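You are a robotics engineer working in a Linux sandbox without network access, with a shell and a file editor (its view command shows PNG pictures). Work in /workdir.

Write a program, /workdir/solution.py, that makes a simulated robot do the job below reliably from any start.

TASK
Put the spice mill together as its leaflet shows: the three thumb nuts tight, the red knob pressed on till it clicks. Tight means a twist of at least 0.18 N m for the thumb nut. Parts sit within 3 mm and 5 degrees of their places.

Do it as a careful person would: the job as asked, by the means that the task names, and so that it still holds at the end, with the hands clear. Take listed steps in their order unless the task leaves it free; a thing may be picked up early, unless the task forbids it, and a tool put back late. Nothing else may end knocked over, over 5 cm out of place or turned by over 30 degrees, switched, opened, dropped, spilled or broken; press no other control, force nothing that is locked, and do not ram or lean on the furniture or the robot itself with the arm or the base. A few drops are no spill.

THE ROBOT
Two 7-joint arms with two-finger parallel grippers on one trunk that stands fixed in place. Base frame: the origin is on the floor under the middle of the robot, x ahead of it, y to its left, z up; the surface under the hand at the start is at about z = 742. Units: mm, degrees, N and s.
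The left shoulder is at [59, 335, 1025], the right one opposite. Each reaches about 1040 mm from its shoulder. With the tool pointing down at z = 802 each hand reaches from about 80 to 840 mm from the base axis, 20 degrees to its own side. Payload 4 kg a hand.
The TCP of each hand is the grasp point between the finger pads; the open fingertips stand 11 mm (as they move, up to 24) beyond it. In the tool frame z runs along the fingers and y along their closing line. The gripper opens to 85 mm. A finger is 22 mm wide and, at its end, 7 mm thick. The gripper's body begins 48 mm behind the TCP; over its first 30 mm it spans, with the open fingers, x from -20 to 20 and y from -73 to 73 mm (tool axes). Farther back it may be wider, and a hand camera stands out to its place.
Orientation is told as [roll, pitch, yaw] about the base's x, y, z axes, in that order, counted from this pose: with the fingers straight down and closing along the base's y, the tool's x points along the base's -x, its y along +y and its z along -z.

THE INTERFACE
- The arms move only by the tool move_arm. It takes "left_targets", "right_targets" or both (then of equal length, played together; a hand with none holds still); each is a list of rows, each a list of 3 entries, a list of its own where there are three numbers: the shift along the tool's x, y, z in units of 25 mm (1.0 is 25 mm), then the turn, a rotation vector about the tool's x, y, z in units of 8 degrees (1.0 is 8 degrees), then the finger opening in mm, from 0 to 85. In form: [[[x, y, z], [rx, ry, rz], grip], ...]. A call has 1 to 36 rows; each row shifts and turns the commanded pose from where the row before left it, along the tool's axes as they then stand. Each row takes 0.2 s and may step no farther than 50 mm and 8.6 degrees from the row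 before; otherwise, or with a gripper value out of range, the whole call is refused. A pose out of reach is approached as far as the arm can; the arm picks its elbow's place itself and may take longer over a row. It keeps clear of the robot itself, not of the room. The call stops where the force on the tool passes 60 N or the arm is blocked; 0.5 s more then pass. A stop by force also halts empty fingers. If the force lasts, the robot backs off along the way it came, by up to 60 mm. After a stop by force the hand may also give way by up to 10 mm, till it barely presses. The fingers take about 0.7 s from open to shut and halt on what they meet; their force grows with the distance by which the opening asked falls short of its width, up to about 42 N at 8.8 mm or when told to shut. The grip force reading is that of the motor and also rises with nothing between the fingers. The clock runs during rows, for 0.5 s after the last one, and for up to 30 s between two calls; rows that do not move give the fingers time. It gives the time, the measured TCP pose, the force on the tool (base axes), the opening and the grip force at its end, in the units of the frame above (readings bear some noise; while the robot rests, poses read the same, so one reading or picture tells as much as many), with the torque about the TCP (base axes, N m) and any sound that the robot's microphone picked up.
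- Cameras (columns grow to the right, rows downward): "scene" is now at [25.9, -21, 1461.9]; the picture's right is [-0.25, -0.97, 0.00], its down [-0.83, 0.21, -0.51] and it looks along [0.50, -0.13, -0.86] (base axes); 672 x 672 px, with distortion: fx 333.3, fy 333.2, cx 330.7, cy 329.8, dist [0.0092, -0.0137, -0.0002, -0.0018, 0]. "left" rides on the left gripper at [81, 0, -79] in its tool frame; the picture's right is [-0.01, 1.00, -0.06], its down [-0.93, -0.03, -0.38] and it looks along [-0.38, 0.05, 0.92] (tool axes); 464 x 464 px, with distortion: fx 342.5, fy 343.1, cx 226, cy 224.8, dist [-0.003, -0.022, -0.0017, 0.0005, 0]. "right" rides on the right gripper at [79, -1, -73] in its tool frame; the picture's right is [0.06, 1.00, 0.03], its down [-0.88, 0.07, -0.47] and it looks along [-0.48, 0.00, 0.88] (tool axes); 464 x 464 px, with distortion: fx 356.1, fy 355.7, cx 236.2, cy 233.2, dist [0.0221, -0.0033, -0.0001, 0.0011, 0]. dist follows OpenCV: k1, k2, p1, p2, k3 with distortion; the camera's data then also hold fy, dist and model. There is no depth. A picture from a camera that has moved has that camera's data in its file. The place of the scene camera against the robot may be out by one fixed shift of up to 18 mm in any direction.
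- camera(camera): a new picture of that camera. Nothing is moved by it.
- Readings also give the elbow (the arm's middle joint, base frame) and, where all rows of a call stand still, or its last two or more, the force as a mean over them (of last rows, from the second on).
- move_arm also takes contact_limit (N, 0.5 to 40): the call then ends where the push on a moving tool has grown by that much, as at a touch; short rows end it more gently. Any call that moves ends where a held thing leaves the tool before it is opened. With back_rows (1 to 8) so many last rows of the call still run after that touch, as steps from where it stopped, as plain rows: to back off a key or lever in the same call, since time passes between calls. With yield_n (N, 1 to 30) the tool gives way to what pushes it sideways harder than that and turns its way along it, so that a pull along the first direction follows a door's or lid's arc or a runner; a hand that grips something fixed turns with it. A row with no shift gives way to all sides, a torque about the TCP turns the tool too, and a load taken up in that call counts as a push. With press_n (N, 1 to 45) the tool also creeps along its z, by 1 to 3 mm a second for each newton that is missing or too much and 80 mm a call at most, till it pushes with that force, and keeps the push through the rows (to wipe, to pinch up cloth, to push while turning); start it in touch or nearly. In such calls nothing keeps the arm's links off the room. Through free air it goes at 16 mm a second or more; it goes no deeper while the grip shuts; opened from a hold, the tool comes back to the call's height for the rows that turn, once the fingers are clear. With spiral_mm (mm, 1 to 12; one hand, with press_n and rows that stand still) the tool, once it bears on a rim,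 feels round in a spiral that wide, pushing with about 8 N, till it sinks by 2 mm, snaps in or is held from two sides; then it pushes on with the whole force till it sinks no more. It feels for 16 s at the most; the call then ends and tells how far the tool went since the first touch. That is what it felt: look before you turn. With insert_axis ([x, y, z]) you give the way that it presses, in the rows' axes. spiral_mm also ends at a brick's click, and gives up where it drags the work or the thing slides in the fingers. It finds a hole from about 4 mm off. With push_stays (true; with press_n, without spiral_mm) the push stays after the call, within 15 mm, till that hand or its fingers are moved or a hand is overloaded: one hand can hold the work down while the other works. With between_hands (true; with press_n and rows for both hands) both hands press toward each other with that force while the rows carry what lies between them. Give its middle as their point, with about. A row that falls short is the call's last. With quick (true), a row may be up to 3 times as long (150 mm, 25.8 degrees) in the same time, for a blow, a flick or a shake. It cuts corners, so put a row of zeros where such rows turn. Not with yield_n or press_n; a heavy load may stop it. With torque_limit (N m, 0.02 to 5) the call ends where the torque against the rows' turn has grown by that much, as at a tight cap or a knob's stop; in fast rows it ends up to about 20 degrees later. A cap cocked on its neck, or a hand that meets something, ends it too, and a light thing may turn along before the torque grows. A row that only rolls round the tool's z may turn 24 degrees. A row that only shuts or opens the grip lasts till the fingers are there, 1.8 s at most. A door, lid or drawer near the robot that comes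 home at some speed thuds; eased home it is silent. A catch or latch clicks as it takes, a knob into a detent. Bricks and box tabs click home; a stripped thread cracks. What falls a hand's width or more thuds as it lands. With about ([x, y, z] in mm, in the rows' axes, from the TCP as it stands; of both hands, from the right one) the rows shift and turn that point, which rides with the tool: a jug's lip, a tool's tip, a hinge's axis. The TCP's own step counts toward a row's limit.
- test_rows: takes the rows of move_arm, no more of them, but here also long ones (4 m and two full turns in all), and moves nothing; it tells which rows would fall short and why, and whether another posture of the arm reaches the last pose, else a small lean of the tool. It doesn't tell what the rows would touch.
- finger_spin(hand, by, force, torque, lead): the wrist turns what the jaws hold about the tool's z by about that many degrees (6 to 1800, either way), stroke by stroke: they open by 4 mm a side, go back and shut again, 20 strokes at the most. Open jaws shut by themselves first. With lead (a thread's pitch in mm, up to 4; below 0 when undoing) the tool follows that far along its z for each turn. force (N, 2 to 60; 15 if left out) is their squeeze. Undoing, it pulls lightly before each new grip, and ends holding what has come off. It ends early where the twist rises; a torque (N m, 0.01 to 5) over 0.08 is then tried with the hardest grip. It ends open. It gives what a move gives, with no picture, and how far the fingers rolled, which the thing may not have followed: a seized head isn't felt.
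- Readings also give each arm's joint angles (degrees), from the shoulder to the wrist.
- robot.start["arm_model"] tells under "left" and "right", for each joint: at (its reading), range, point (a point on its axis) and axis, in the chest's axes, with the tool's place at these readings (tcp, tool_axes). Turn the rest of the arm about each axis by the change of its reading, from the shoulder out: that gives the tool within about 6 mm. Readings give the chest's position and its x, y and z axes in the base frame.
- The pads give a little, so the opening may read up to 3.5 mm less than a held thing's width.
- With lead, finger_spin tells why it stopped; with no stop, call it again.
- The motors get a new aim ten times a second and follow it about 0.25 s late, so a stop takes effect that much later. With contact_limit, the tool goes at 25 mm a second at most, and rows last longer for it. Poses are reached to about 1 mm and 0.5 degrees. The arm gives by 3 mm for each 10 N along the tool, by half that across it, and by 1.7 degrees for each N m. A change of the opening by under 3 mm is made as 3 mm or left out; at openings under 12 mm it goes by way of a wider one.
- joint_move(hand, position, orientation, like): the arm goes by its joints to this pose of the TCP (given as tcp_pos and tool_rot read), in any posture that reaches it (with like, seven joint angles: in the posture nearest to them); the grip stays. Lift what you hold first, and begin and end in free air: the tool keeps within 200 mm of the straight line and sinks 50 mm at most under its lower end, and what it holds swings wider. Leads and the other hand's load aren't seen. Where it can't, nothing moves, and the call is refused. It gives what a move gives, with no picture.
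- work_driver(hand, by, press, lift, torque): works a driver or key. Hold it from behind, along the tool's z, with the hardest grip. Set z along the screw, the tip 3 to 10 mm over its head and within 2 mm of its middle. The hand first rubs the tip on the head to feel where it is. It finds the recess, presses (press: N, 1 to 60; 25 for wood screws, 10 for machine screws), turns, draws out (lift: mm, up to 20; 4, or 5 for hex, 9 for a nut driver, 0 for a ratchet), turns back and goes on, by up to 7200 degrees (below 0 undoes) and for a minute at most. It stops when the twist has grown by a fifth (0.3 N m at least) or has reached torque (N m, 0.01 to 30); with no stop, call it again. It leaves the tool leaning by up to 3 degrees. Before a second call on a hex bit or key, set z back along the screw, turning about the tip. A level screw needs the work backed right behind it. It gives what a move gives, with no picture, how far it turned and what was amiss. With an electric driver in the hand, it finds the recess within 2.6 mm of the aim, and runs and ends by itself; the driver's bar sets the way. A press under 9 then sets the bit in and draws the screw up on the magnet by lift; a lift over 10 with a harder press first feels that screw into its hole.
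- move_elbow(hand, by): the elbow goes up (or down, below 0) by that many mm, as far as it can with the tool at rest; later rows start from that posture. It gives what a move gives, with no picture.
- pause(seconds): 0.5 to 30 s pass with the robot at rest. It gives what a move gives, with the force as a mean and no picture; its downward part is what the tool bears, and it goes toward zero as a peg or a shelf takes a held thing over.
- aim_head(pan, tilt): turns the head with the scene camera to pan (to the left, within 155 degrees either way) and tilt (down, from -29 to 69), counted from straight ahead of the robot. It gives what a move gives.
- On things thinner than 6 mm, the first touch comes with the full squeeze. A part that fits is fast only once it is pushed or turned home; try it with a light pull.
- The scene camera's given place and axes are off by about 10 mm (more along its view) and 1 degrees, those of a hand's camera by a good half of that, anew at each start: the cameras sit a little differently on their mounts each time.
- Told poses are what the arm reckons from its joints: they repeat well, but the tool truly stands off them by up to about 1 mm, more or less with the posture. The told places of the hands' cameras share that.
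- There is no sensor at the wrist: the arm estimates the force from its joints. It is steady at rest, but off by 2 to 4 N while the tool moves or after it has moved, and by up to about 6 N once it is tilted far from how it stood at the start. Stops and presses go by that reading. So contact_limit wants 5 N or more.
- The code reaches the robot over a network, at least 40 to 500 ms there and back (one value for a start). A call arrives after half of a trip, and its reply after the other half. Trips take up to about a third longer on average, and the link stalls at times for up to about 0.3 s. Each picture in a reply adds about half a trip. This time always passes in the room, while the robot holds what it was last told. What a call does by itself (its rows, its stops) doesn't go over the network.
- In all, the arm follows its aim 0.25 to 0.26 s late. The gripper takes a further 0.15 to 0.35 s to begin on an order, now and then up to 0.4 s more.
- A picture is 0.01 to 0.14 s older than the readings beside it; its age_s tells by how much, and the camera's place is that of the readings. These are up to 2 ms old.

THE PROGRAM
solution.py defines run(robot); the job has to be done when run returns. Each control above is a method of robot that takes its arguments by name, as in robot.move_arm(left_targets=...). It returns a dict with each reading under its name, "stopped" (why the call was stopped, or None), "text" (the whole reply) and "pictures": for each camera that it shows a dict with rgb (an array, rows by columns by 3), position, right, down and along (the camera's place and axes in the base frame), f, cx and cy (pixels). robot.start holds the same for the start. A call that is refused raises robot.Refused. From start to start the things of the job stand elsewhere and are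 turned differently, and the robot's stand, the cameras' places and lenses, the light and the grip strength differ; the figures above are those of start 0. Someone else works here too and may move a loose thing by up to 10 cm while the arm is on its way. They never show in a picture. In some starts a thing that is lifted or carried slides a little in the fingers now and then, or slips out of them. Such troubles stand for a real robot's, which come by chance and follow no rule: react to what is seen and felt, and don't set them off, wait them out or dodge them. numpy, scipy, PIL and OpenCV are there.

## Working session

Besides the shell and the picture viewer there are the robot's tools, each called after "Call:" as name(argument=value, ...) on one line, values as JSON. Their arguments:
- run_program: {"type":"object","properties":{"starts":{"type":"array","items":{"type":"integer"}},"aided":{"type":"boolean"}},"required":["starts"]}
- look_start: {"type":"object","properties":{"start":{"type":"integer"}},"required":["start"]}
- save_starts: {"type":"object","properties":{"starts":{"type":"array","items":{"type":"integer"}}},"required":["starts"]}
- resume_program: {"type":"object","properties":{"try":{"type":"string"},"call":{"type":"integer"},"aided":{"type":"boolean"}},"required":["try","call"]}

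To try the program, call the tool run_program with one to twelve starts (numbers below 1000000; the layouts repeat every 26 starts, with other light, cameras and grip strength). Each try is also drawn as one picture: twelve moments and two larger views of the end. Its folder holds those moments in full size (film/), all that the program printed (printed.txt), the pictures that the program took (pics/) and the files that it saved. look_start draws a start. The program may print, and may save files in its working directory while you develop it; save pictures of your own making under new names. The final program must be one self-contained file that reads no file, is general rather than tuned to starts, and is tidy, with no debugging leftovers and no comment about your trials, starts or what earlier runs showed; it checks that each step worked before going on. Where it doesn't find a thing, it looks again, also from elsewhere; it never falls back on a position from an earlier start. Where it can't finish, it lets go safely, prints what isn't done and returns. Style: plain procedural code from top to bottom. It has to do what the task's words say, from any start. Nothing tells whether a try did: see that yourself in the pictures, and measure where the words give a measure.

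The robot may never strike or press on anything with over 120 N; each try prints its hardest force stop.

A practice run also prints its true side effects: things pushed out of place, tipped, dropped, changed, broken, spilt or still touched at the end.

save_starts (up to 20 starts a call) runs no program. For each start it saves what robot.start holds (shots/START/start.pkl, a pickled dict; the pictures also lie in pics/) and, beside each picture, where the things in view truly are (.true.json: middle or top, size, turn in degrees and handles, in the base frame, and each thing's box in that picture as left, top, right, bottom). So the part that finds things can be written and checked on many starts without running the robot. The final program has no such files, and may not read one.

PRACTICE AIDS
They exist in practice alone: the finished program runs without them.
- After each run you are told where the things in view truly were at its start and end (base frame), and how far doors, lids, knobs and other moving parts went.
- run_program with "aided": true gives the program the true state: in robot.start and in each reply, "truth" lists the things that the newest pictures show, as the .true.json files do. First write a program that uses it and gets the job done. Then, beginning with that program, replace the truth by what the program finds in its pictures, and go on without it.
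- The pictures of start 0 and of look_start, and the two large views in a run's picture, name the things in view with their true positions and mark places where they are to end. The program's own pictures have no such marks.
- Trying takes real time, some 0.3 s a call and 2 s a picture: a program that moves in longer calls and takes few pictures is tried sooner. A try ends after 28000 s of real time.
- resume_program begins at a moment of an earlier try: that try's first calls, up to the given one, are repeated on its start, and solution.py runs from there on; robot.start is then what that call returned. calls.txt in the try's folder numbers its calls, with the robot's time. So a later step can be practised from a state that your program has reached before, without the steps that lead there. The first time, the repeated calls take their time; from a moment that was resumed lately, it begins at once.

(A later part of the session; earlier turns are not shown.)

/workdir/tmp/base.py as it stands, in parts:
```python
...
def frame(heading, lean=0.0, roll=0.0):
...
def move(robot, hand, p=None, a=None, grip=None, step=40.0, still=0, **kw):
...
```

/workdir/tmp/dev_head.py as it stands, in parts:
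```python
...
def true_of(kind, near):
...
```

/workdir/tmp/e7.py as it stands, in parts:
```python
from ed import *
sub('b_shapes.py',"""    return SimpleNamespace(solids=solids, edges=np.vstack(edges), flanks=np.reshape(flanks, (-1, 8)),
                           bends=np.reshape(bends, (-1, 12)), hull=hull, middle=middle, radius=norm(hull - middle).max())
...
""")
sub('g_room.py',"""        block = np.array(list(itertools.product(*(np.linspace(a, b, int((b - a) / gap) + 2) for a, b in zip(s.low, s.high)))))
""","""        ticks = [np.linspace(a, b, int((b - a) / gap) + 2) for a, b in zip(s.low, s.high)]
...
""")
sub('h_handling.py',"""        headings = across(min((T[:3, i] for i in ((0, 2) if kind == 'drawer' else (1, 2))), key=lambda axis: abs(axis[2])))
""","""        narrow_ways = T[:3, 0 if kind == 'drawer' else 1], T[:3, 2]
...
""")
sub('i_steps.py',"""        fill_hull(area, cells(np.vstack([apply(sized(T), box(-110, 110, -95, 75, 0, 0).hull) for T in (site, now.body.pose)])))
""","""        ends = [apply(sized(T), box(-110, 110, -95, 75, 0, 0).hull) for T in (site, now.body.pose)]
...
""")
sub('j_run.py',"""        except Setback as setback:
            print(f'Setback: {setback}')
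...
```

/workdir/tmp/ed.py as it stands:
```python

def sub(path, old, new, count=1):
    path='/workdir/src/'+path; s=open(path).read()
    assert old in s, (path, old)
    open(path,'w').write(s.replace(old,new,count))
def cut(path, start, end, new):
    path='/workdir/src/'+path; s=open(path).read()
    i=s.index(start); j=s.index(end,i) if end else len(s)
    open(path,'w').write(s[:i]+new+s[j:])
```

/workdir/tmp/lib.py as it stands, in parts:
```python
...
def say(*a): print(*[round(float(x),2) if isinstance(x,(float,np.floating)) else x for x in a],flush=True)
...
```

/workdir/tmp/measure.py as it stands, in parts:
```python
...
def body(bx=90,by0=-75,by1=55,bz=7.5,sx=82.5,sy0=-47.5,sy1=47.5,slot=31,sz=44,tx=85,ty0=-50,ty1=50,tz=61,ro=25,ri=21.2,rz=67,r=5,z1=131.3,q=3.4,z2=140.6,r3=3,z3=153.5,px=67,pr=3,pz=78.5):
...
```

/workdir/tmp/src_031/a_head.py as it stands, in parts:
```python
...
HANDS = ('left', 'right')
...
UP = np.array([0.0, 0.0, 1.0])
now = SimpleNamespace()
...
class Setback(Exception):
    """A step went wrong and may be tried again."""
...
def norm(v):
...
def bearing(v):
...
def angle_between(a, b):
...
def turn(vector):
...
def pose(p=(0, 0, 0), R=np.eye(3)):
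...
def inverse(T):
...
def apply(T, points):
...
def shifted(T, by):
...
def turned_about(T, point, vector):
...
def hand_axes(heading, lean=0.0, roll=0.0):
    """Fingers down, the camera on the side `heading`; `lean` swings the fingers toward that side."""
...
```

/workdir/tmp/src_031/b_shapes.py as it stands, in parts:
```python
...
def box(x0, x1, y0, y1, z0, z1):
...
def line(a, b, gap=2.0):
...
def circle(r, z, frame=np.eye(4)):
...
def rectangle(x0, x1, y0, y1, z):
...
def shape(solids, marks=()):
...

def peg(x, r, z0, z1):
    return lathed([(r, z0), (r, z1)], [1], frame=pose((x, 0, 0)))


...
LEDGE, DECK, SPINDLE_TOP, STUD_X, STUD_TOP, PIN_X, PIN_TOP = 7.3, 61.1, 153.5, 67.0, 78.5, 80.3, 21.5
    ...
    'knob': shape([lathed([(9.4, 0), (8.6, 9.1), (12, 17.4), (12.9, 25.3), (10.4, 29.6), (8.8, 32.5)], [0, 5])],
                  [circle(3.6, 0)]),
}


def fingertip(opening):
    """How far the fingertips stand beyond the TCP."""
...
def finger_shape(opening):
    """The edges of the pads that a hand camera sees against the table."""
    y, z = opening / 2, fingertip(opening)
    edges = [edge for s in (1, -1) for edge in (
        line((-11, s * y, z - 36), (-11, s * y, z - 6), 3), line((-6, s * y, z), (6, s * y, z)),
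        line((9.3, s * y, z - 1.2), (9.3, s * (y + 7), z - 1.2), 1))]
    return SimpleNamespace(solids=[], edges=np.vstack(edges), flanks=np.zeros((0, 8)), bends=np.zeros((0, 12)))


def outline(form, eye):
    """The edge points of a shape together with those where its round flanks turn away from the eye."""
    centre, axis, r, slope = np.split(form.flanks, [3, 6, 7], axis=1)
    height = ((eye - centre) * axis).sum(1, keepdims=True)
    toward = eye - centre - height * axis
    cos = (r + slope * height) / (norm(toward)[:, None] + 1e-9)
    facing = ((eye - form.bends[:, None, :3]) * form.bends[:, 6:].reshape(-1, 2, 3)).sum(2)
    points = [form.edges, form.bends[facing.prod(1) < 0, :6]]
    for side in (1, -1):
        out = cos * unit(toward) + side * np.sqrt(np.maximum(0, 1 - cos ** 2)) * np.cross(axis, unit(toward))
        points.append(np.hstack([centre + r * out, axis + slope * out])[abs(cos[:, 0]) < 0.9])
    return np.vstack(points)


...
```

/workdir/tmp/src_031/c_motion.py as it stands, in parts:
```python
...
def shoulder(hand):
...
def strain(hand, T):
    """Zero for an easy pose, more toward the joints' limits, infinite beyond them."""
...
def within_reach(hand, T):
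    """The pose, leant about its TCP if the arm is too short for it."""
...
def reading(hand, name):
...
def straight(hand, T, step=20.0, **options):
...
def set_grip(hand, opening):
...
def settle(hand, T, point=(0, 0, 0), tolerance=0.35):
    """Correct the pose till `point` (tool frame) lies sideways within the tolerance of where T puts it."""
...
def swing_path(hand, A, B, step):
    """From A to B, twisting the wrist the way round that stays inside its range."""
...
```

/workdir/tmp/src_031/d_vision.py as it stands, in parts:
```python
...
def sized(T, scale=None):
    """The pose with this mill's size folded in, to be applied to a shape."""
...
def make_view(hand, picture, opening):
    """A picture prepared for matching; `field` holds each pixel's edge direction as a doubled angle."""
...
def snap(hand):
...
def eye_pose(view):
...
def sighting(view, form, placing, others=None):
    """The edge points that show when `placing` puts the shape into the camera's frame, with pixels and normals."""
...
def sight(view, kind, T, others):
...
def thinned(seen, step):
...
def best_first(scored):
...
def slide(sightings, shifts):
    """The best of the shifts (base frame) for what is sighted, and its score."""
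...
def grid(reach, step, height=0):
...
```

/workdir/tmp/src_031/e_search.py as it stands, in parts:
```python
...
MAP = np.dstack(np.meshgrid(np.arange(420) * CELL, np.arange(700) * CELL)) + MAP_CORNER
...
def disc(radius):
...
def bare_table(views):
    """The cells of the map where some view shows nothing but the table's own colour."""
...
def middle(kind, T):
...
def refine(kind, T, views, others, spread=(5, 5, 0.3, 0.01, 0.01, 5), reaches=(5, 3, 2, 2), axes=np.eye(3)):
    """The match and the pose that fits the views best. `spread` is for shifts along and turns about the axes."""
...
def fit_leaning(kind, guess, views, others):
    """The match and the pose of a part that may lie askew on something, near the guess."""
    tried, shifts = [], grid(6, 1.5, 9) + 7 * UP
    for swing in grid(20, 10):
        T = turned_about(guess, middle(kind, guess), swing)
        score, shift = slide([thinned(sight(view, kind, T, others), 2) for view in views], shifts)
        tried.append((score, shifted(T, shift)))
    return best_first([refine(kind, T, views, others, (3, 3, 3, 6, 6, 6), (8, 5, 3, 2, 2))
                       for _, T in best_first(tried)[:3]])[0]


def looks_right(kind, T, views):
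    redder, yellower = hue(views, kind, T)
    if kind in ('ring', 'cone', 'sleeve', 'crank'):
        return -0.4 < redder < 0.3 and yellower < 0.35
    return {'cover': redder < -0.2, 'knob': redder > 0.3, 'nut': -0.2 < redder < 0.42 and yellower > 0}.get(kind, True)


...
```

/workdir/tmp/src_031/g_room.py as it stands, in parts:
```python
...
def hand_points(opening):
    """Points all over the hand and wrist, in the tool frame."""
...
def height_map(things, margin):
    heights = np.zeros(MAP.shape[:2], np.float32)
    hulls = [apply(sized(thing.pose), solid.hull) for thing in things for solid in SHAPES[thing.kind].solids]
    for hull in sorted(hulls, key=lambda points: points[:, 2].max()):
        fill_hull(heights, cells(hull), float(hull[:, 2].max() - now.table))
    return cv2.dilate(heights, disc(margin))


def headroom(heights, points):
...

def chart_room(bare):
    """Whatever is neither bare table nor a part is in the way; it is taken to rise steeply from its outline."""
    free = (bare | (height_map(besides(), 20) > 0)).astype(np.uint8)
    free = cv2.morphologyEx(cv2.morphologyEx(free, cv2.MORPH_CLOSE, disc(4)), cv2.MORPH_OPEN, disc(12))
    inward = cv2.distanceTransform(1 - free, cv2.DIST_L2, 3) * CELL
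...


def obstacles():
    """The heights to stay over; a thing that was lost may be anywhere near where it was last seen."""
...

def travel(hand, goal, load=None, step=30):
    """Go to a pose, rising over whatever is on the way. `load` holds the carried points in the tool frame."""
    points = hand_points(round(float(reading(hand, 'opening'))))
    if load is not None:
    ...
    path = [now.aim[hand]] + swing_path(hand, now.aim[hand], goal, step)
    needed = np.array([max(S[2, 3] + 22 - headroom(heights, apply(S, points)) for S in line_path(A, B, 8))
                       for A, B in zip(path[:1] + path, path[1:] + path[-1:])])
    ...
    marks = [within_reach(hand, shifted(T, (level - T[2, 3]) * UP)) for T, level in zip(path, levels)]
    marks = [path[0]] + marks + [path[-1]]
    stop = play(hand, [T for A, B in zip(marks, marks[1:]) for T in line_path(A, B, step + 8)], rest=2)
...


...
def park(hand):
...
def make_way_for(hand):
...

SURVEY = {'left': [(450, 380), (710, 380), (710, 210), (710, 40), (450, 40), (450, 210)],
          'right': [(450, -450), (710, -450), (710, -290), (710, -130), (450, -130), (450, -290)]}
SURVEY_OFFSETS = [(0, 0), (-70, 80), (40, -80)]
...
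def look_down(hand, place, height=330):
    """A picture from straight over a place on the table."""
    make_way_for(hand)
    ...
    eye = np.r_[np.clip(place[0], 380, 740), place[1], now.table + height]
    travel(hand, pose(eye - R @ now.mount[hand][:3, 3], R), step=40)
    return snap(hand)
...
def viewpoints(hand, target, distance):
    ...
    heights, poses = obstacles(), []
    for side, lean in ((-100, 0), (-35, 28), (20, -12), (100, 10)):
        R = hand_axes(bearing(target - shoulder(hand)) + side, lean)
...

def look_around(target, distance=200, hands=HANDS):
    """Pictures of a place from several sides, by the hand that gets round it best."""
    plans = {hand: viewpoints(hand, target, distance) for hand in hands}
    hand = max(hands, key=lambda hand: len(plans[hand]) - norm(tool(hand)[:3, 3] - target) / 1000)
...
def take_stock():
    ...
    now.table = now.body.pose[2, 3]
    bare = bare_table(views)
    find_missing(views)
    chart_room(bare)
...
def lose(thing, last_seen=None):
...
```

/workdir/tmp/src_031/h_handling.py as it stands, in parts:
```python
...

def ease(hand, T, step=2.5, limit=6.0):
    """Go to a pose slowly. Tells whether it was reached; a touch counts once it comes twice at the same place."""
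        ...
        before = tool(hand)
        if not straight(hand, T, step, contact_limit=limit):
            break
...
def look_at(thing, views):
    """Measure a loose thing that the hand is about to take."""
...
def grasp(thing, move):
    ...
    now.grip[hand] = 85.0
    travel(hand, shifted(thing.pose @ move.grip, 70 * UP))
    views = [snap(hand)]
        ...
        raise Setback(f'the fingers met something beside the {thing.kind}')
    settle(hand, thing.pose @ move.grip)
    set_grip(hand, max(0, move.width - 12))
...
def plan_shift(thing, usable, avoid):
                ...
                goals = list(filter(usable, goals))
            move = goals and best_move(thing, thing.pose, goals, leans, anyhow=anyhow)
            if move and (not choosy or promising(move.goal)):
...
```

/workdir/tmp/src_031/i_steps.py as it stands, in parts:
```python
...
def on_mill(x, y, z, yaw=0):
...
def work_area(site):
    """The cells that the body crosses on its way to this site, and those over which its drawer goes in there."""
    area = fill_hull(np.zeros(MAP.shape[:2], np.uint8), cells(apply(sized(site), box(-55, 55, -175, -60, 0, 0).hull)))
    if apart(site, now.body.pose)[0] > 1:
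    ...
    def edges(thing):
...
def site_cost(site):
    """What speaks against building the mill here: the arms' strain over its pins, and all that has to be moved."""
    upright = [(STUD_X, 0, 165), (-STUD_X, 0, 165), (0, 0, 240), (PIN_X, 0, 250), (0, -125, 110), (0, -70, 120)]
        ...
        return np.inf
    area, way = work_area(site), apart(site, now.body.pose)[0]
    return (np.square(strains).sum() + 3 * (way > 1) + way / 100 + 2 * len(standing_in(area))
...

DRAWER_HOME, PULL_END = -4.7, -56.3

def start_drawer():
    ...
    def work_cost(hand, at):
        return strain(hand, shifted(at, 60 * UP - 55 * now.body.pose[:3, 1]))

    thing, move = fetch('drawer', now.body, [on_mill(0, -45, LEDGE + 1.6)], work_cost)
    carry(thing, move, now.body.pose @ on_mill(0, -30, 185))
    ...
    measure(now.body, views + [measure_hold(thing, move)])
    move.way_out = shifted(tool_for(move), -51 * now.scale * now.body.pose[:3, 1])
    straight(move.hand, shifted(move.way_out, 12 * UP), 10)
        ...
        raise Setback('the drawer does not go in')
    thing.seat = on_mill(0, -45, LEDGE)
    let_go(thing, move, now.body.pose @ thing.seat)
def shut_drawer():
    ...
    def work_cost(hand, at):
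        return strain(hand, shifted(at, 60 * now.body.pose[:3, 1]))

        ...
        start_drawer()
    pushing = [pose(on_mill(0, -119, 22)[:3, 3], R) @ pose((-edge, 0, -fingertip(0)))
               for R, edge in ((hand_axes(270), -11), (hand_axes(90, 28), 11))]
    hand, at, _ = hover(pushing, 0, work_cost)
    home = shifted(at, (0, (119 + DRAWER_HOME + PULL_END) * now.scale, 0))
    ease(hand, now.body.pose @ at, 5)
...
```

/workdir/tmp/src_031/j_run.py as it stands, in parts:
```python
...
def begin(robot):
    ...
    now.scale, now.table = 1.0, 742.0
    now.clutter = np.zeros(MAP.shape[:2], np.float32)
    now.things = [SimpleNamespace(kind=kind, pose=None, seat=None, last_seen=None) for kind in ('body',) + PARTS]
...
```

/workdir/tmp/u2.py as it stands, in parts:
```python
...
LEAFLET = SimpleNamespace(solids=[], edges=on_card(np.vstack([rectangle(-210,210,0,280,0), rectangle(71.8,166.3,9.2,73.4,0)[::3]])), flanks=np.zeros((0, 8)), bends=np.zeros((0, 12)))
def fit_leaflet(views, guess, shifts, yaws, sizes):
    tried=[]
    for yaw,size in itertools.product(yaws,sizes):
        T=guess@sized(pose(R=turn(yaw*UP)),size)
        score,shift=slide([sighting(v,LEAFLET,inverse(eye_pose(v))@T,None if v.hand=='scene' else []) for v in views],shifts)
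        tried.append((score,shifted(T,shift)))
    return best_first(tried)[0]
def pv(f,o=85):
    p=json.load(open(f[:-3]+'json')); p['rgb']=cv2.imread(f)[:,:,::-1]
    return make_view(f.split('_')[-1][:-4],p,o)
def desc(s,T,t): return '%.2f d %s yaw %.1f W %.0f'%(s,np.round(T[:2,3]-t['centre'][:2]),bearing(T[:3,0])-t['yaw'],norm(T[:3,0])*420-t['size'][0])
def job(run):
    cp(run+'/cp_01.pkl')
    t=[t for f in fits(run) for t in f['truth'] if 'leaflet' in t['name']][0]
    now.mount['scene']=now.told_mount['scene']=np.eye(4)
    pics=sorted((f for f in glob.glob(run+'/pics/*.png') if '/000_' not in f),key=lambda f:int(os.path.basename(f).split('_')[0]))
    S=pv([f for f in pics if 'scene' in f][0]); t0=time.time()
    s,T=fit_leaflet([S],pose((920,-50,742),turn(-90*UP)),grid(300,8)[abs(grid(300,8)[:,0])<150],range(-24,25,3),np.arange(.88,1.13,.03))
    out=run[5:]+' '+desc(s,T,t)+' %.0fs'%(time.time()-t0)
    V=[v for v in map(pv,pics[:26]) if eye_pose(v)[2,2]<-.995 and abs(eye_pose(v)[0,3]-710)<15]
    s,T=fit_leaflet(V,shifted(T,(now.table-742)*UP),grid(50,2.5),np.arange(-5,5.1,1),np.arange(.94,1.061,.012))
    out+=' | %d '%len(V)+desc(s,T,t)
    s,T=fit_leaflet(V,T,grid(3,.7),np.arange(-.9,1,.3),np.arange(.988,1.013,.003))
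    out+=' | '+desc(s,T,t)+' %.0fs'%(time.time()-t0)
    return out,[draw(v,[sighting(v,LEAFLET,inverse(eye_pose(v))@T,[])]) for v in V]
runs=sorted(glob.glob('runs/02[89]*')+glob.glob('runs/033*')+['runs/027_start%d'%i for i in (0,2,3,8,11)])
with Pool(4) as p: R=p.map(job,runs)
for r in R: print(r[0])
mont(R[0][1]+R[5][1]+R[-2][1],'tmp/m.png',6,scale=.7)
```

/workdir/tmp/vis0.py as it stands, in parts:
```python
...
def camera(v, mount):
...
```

View /workdir/tmp/m.png

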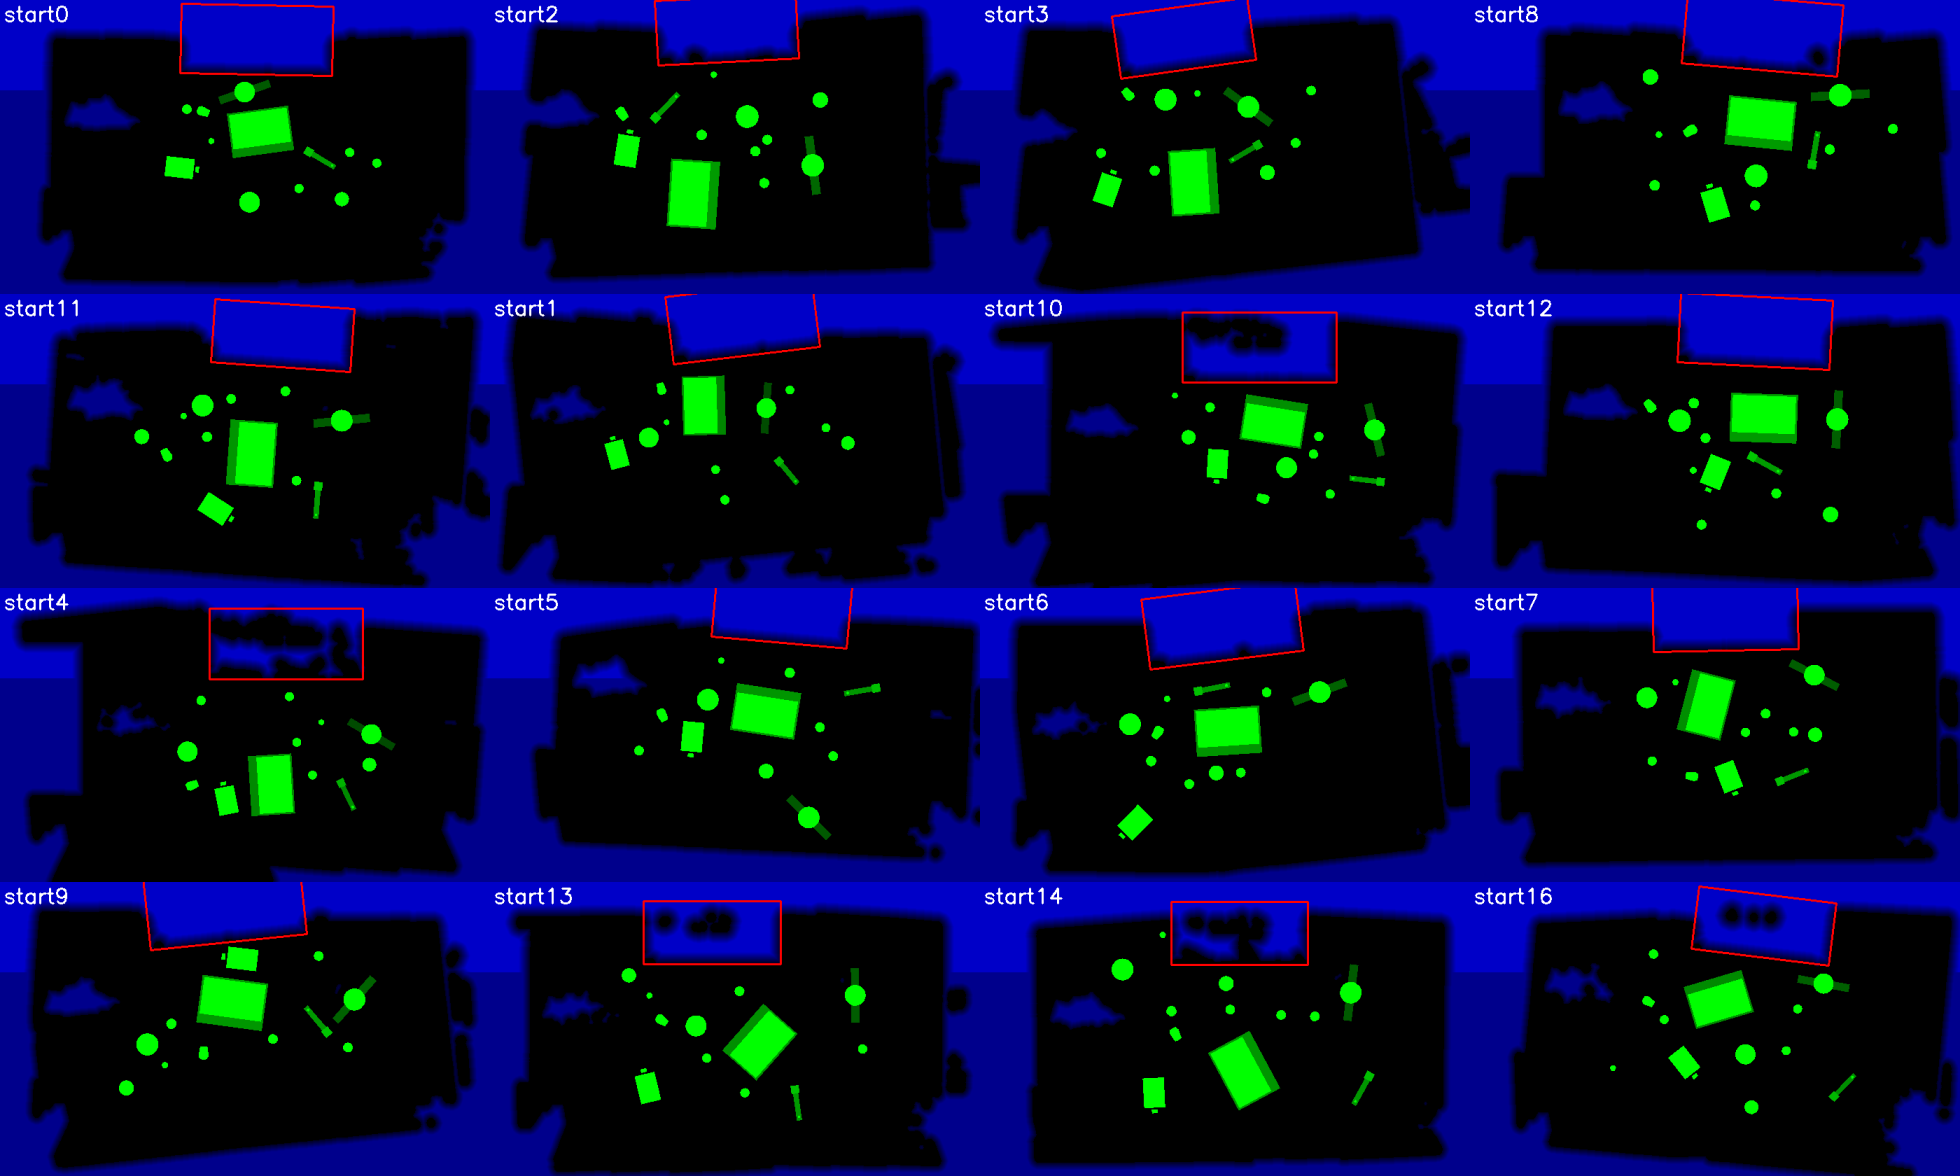

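View /workdir/tmp/m2.png

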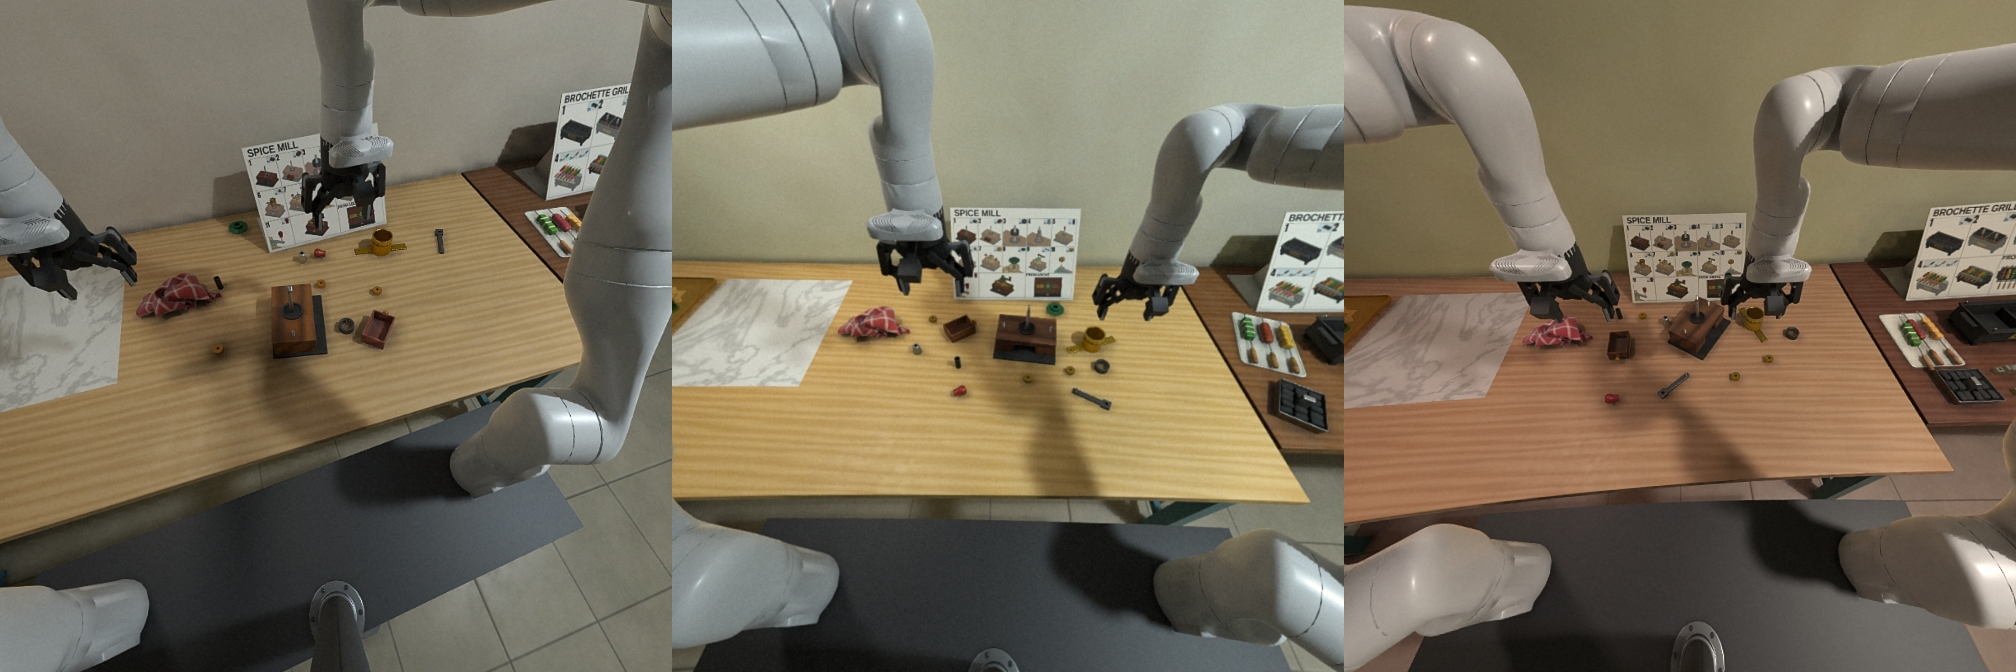

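```bash
cd /workdir/tmp && cat > e1.py <<'E'
from ed import *
sub('b_shapes.py','''def peg(x, r, z0, z1):''','''def drawing(edges):
    """A shape that is nothing but edges."""
    return SimpleNamespace(solids=[], edges=np.vstack(edges), flanks=np.zeros((0, 8)), bends=np.zeros((0, 12)))


def peg(x, r, z0, z1):''')
cut('b_shapes.py','''    edges = [edge for s in (1, -1) for edge in (
        line((-11''','''

def outline''','''    return drawing([edge for s in (1, -1) for edge in (
        line((-11, s * y, z - 36), (-11, s * y, z - 6), 3), line((-6, s * y, z), (6, s * y, z)),
        line((9.3, s * y, z - 1.2), (9.3, s * (y + 7), z - 1.2), 1))])
''')
sub('b_shapes.py','''                  [circle(3.6, 0)]),
}
''','''                  [circle(3.6, 0)]),
}
# The leaflet stands like a tent. This is its front, with the dark picture of the mill from above.
LEAFLET = drawing([rectangle(-210, 210, 0, 280, 0), rectangle(71.8, 166.3, 9.2, 73.4, 0)[::3]])
''')
sub('g_room.py','''    heights = np.zeros(MAP.shape[:2], np.float32)
    hulls''','''    """How high the leaflet and these things stand over each cell or within the margin of it."""
    heights = np.zeros_like(now.leaflet)
    hulls''')
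sub('g_room.py','''    return cv2.dilate(heights, disc(margin))''','''    return cv2.dilate(np.maximum(heights, now.leaflet), disc(margin))''')
sub('g_room.py','''def chart_room(bare):''','''def fit_leaflet(views, guess, shifts, yaws, sizes):
    tried = []
    for yaw, size in itertools.product(yaws, sizes):
        T = sized(turned_about(guess, guess[:3, 3], yaw * UP), size)
        score, shift = slide([sighting(view, LEAFLET, inverse(eye_pose(view)) @ T) for view in views], shifts)
        tried.append((score, shifted(T, shift)))
    return best_first(tried)[0]


def chart_leaflet(views):
    """Find the leaflet roughly with the scene camera, then exactly in these views."""
    for hand in HANDS:
        park(hand)
    now.reply = now.robot.aim_head(pan=0, tilt=45)
    now.mount['scene'] = now.told_mount['scene'] = pose()
    scene = make_view('scene', now.robot.camera(camera='scene')['pictures']['scene'], 0)
    T = pose((830, 0, now.table), turn(-90 * UP) @ turn((70, 0, 0)))
    _, T = fit_leaflet([scene], T, grid(280, 8), range(-18, 19, 3), np.linspace(0.88, 1.12, 9))
    _, T = fit_leaflet(views, T, grid(75, 2.5), range(-8, 9), np.linspace(0.93, 1.07, 13))
    score, T = fit_leaflet(views, T, grid(3, 1), np.linspace(-1, 1, 7), np.linspace(0.99, 1.01, 7))
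    say('leaflet', score, T[:3, 3], bearing(T[:3, 0]), 420 * norm(T[:3, 0]), true_of('leaflet', T[:3, 3]))
    if score > 0.3:
        size = norm(T[:3, 0])
        along, inward = np.moveaxis((MAP - T[:2, 3]) @ turn(bearing(T[:3, 0]) * UP)[:2, :2], 2, 0)
        now.leaflet[:] = (abs(along) < 210 * size + 3) * 2.75 * np.maximum(0, 96 * size + 2 - abs(inward - 96 * size))


def chart_room(bare):''')
cut('g_room.py','''def travel(hand''','''    needed = np.array''','''def off_leaflet(hand, T, points):
    """The nearest pose on the same level at which these points (tool frame) are well clear of the leaflet."""
    heights = height_map([], 22)
    nearby = (shifted(T, step) for step in sorted(grid(80, 10), key=norm))
    return next((S for S in nearby if headroom(heights, apply(within_reach(hand, S), points)) > 22), T)


def travel(hand, goal, load=None, step=30):
    """Go to a pose, rising over whatever is on the way. `load` holds the carried points in the tool frame."""
    points = hand_points(round(max(float(reading(hand, 'opening')), now.grip[hand])))
    if load is not None:
        points = np.vstack([points, load])
    heights, start = obstacles(), off_leaflet(hand, now.aim[hand], points)
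    path = [start] + swing_path(hand, start, off_leaflet(hand, goal, points), step)
''')
sub('g_room.py','''    marks = [path[0]] + marks + [path[-1]]''','''    marks = [now.aim[hand], *marks, within_reach(hand, goal)]''')
sub('g_room.py','''SURVEY = {'left': [(450, 380), (710, 380), (710, 210), (710, 40), (450, 40), (450, 210)],
          'right': [(450, -450), (710, -450), (710, -290), (710, -130), (450, -130), (450, -290)]}''',
'''SURVEY = {'left': [(450, 380), (755, 380), (755, 210), (755, 40), (450, 40), (450, 210)],
          'right': [(450, -450), (755, -450), (755, -290), (755, -130), (450, -130), (450, -290)]}''')
cut('g_room.py','''    """A picture from straight over''','''    travel(hand, pose(eye''','''    """A picture of a place on the table from as nearly over it as the camera gets."""
    make_way_for(hand)
    now.grip[hand] = 85.0
    eye = np.r_[np.clip(place[0], 380, 715), place[1], now.table + height]
    slant = np.clip(bearing((height, place[0] - eye[0])), -8, 14)
    R = hand_axes(0, angle_between(now.mount[hand][:3, 2], UP) + slant)
''')
cut('g_room.py','''    for side, lean in ((-100''','''

def look_around''','''    for side, lean in ((-100, 0), (-35, 28), (20, -12), (100, 10), (70, 50), (35, 55), (0, 50), (-35, 55), (-70, 50)):
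        R = hand_axes(bearing(target - shoulder(hand)) + side, lean)
        for _ in range(4):
            T = pose(target - R @ apply(now.mount[hand], (0, -25, distance)), R)
            rise = max(0, 30 - headroom(heights, apply(T, hand_points(85))))
            T = within_reach(hand, shifted(T, rise * UP))
            R = T[:3, :3]
        sight_line = np.linspace(target, (T @ now.mount[hand])[:3, 3])
        poses += [T] if np.isfinite(strain(hand, T)) and rise < 180 and headroom(now.leaflet, sight_line) > 0 else []
    return poses[:4]
''')
sub('g_room.py','''    bare = bare_table(views)
    find_missing''','''    chart_leaflet(views)
    bare = bare_table(views)
    find_missing''')
sub('j_run.py','''    now.clutter = np.zeros(MAP.shape[:2], np.float32)''','''    now.leaflet, now.clutter = np.zeros((2, *MAP.shape[:2]), np.float32)''')
cut('h_handling.py','''    travel(hand, shifted(thing.pose @ move.grip, 70 * UP))''','''    settle(hand, thing.pose''','''    travel(hand, off_leaflet(hand, shifted(thing.pose @ move.grip, 70 * UP), hand_points(85)))
    views = []
    for rise, step in ((25, 5), (0, 2.5)):
        views.append(snap(hand))
        look_at(thing, views)
        if rise:
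            set_grip(hand, move.width + move.spare)
        if not ease(hand, shifted(thing.pose @ move.grip, rise * UP), step, rest=2):
            now.failed.append((hand, thing.pose @ move.grip))
            lose(thing)
            raise Setback(f'the hand met something beside the {thing.kind}')
''')
sub('h_handling.py','''def ease(hand, T, step=2.5, limit=6.0):''','''def ease(hand, T, step=2.5, rest=0):''')
sub('h_handling.py','''straight(hand, T, step, contact_limit=limit)''','''straight(hand, T, step, rest=rest, contact_limit=6)''')
sub('h_handling.py','''goals, leans, anyhow=anyhow)''','''goals, leans + (55, 62) * anyhow, anyhow=anyhow)''')
cut('i_steps.py','''    """What speaks against building''','''    area, way = work_area''','''    """What speaks against building the mill here: the arms' strain at its pins and slot, and what has to be moved."""
    pins = apply(sized(site), [(STUD_X, 0, 165), (-STUD_X, 0, 165), (0, 0, 240), (PIN_X, 0, 250)])
    slot = [site @ pose((0, y * now.scale, 40), hand_axes(270)) for y in (-135, -70)]
    strains = [min(strain(hand, pose(point, hand_axes(0))) for hand in HANDS) for point in pins]
    strains += min(([strain(hand, shifted(T, 75 * UP)) for T in slot] for hand in HANDS), key=max)
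    if max(strains) > 1.9 or headroom(now.leaflet, apply(slot[0], hand_points(85))) < 25:
        return np.inf
''')
sub('i_steps.py','box(-55, 55, -175, -60, 0, 0)','box(-55, 55, -180, -60, 0, 0)')
sub('i_steps.py','DRAWER_HOME, PULL_END = -4.7, -56.3','DRAWER_STARTED, DRAWER_HOME, PULL_END, PUSH_FROM = -55, -4.7, -56.3, -124')
sub('i_steps.py','on_mill(0, -45, LEDGE + 1.6)','on_mill(0, DRAWER_STARTED, LEDGE + 1.6)')
sub('i_steps.py','on_mill(0, -45, LEDGE)','on_mill(0, DRAWER_STARTED, LEDGE)')
sub('i_steps.py','60 * UP - 55 * now.body','60 * UP - 45 * now.body')
sub('i_steps.py','-51 * now.scale','-41 * now.scale')
sub('i_steps.py','on_mill(0, -119, 22)','on_mill(0, PUSH_FROM, 22)')
sub('i_steps.py','(119 + DRAWER_HOME + PULL_END)','(DRAWER_HOME + PULL_END - PUSH_FROM)')
sub('i_steps.py','shifted(at, 60 * now.body.pose[:3, 1])','shifted(at, 65 * now.body.pose[:3, 1])')
E
python3 e1.py; cd ..; grep -n "ease(" src/*.py; sh tmp/final.sh; python3 tmp/t14.py
```

```text
src/h_handling.py:110:def ease(hand, T, step=2.5, rest=0):
src/h_handling.py:145:        if not ease(hand, shifted(thing.pose @ move.grip, rise * UP), step, rest=2):
src/h_handling.py:259:    ease(move.hand, move.goal @ inverse(move.held), 2)
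src/i_steps.py:129:    if not ease(hand, T, 4):
src/i_steps.py:161:            ease(move.hand, tool_for(move), 2.5 if height_left(move) > 30 else 1.2)
src/i_steps.py:235:    ease(move.hand, tool_for(move))
src/i_steps.py:254:    ease(hand, now.body.pose @ at, 5)
src/i_steps.py:255:    ease(hand, now.body.pose @ shifted(home, (0, 3.5, 0)), 2)
src/i_steps.py:398:        ease(hand, shifted(now.body.pose @ at, -2 * UP))
src/j_run.py:53:        ease(hand, shifted(tool(hand), (now.table + 25 - tool(hand)[2, 3]) * UP), 4)
unused globals {'run'}
unused in no_cost {'at', 'hand'}
long [] lines 1882
[]
[576.24 -79.54 738.55]
   gap hopper [ 0.61 -0.66  3.08] 0.14
inf
0.26031277664374336 [570.36 -86.1  836.93] 19.874609521361275 -39.44571176500577 1.0524961948394775
```

View /workdir/tmp/m.png

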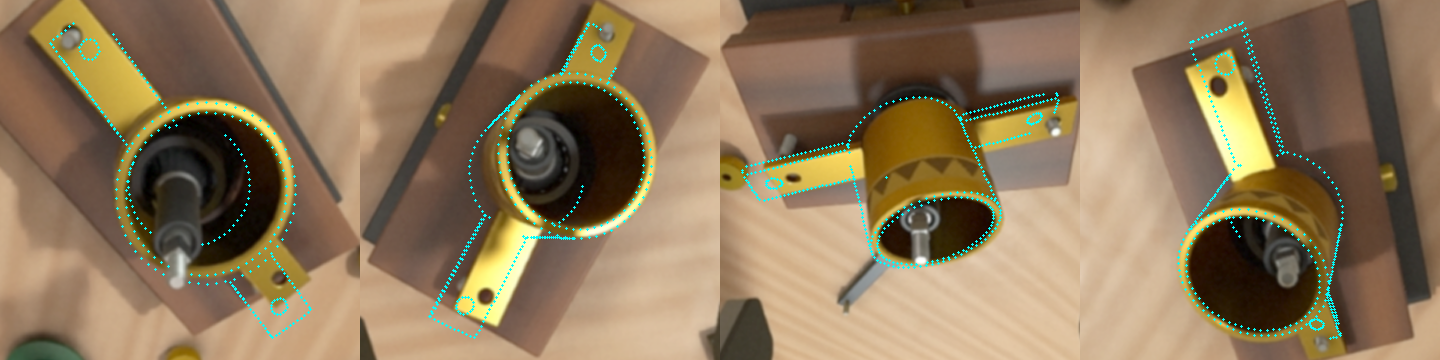

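```bash
cd /workdir/tmp && cat > e2.py <<'E'
from ed import *
cut('e_search.py','''    tried, shifts = [], grid(6, 1.5, 9)''','''

def looks_right''','''    guesses = [shifted(guess, 7 * UP)]
    for swings, shifts in ((grid(21, 7), grid(14, 2, 10)), (grid(4, 4, 8), grid(4.5, 1.5, 3))):
        tried = []
        for guess, swing in itertools.product(guesses, swings):
            T = turned_about(guess, middle(kind, guess), swing)
            score, shift = slide([thinned(sight(view, kind, T, others), 2) for view in views], shifts)
            tried.append((score, shifted(T, shift)))
        guesses = [T for _, T in best_first(tried)[:3]]
    return best_first([refine(kind, T, views, others, (3, 3, 3, 6, 6, 6)) for T in guesses])[0]
''')
E
python3 e2.py; cd ..; python3 tmp/t14.py
```

```text
[576.24 -79.54 738.55]
   gap hopper [ 0.61 -0.66  3.08] 0.14
inf
0.7187613952126104 [572.09 -89.72 835.35] 13.671531672678968 -36.53498948405853 5.8604607582092285
```

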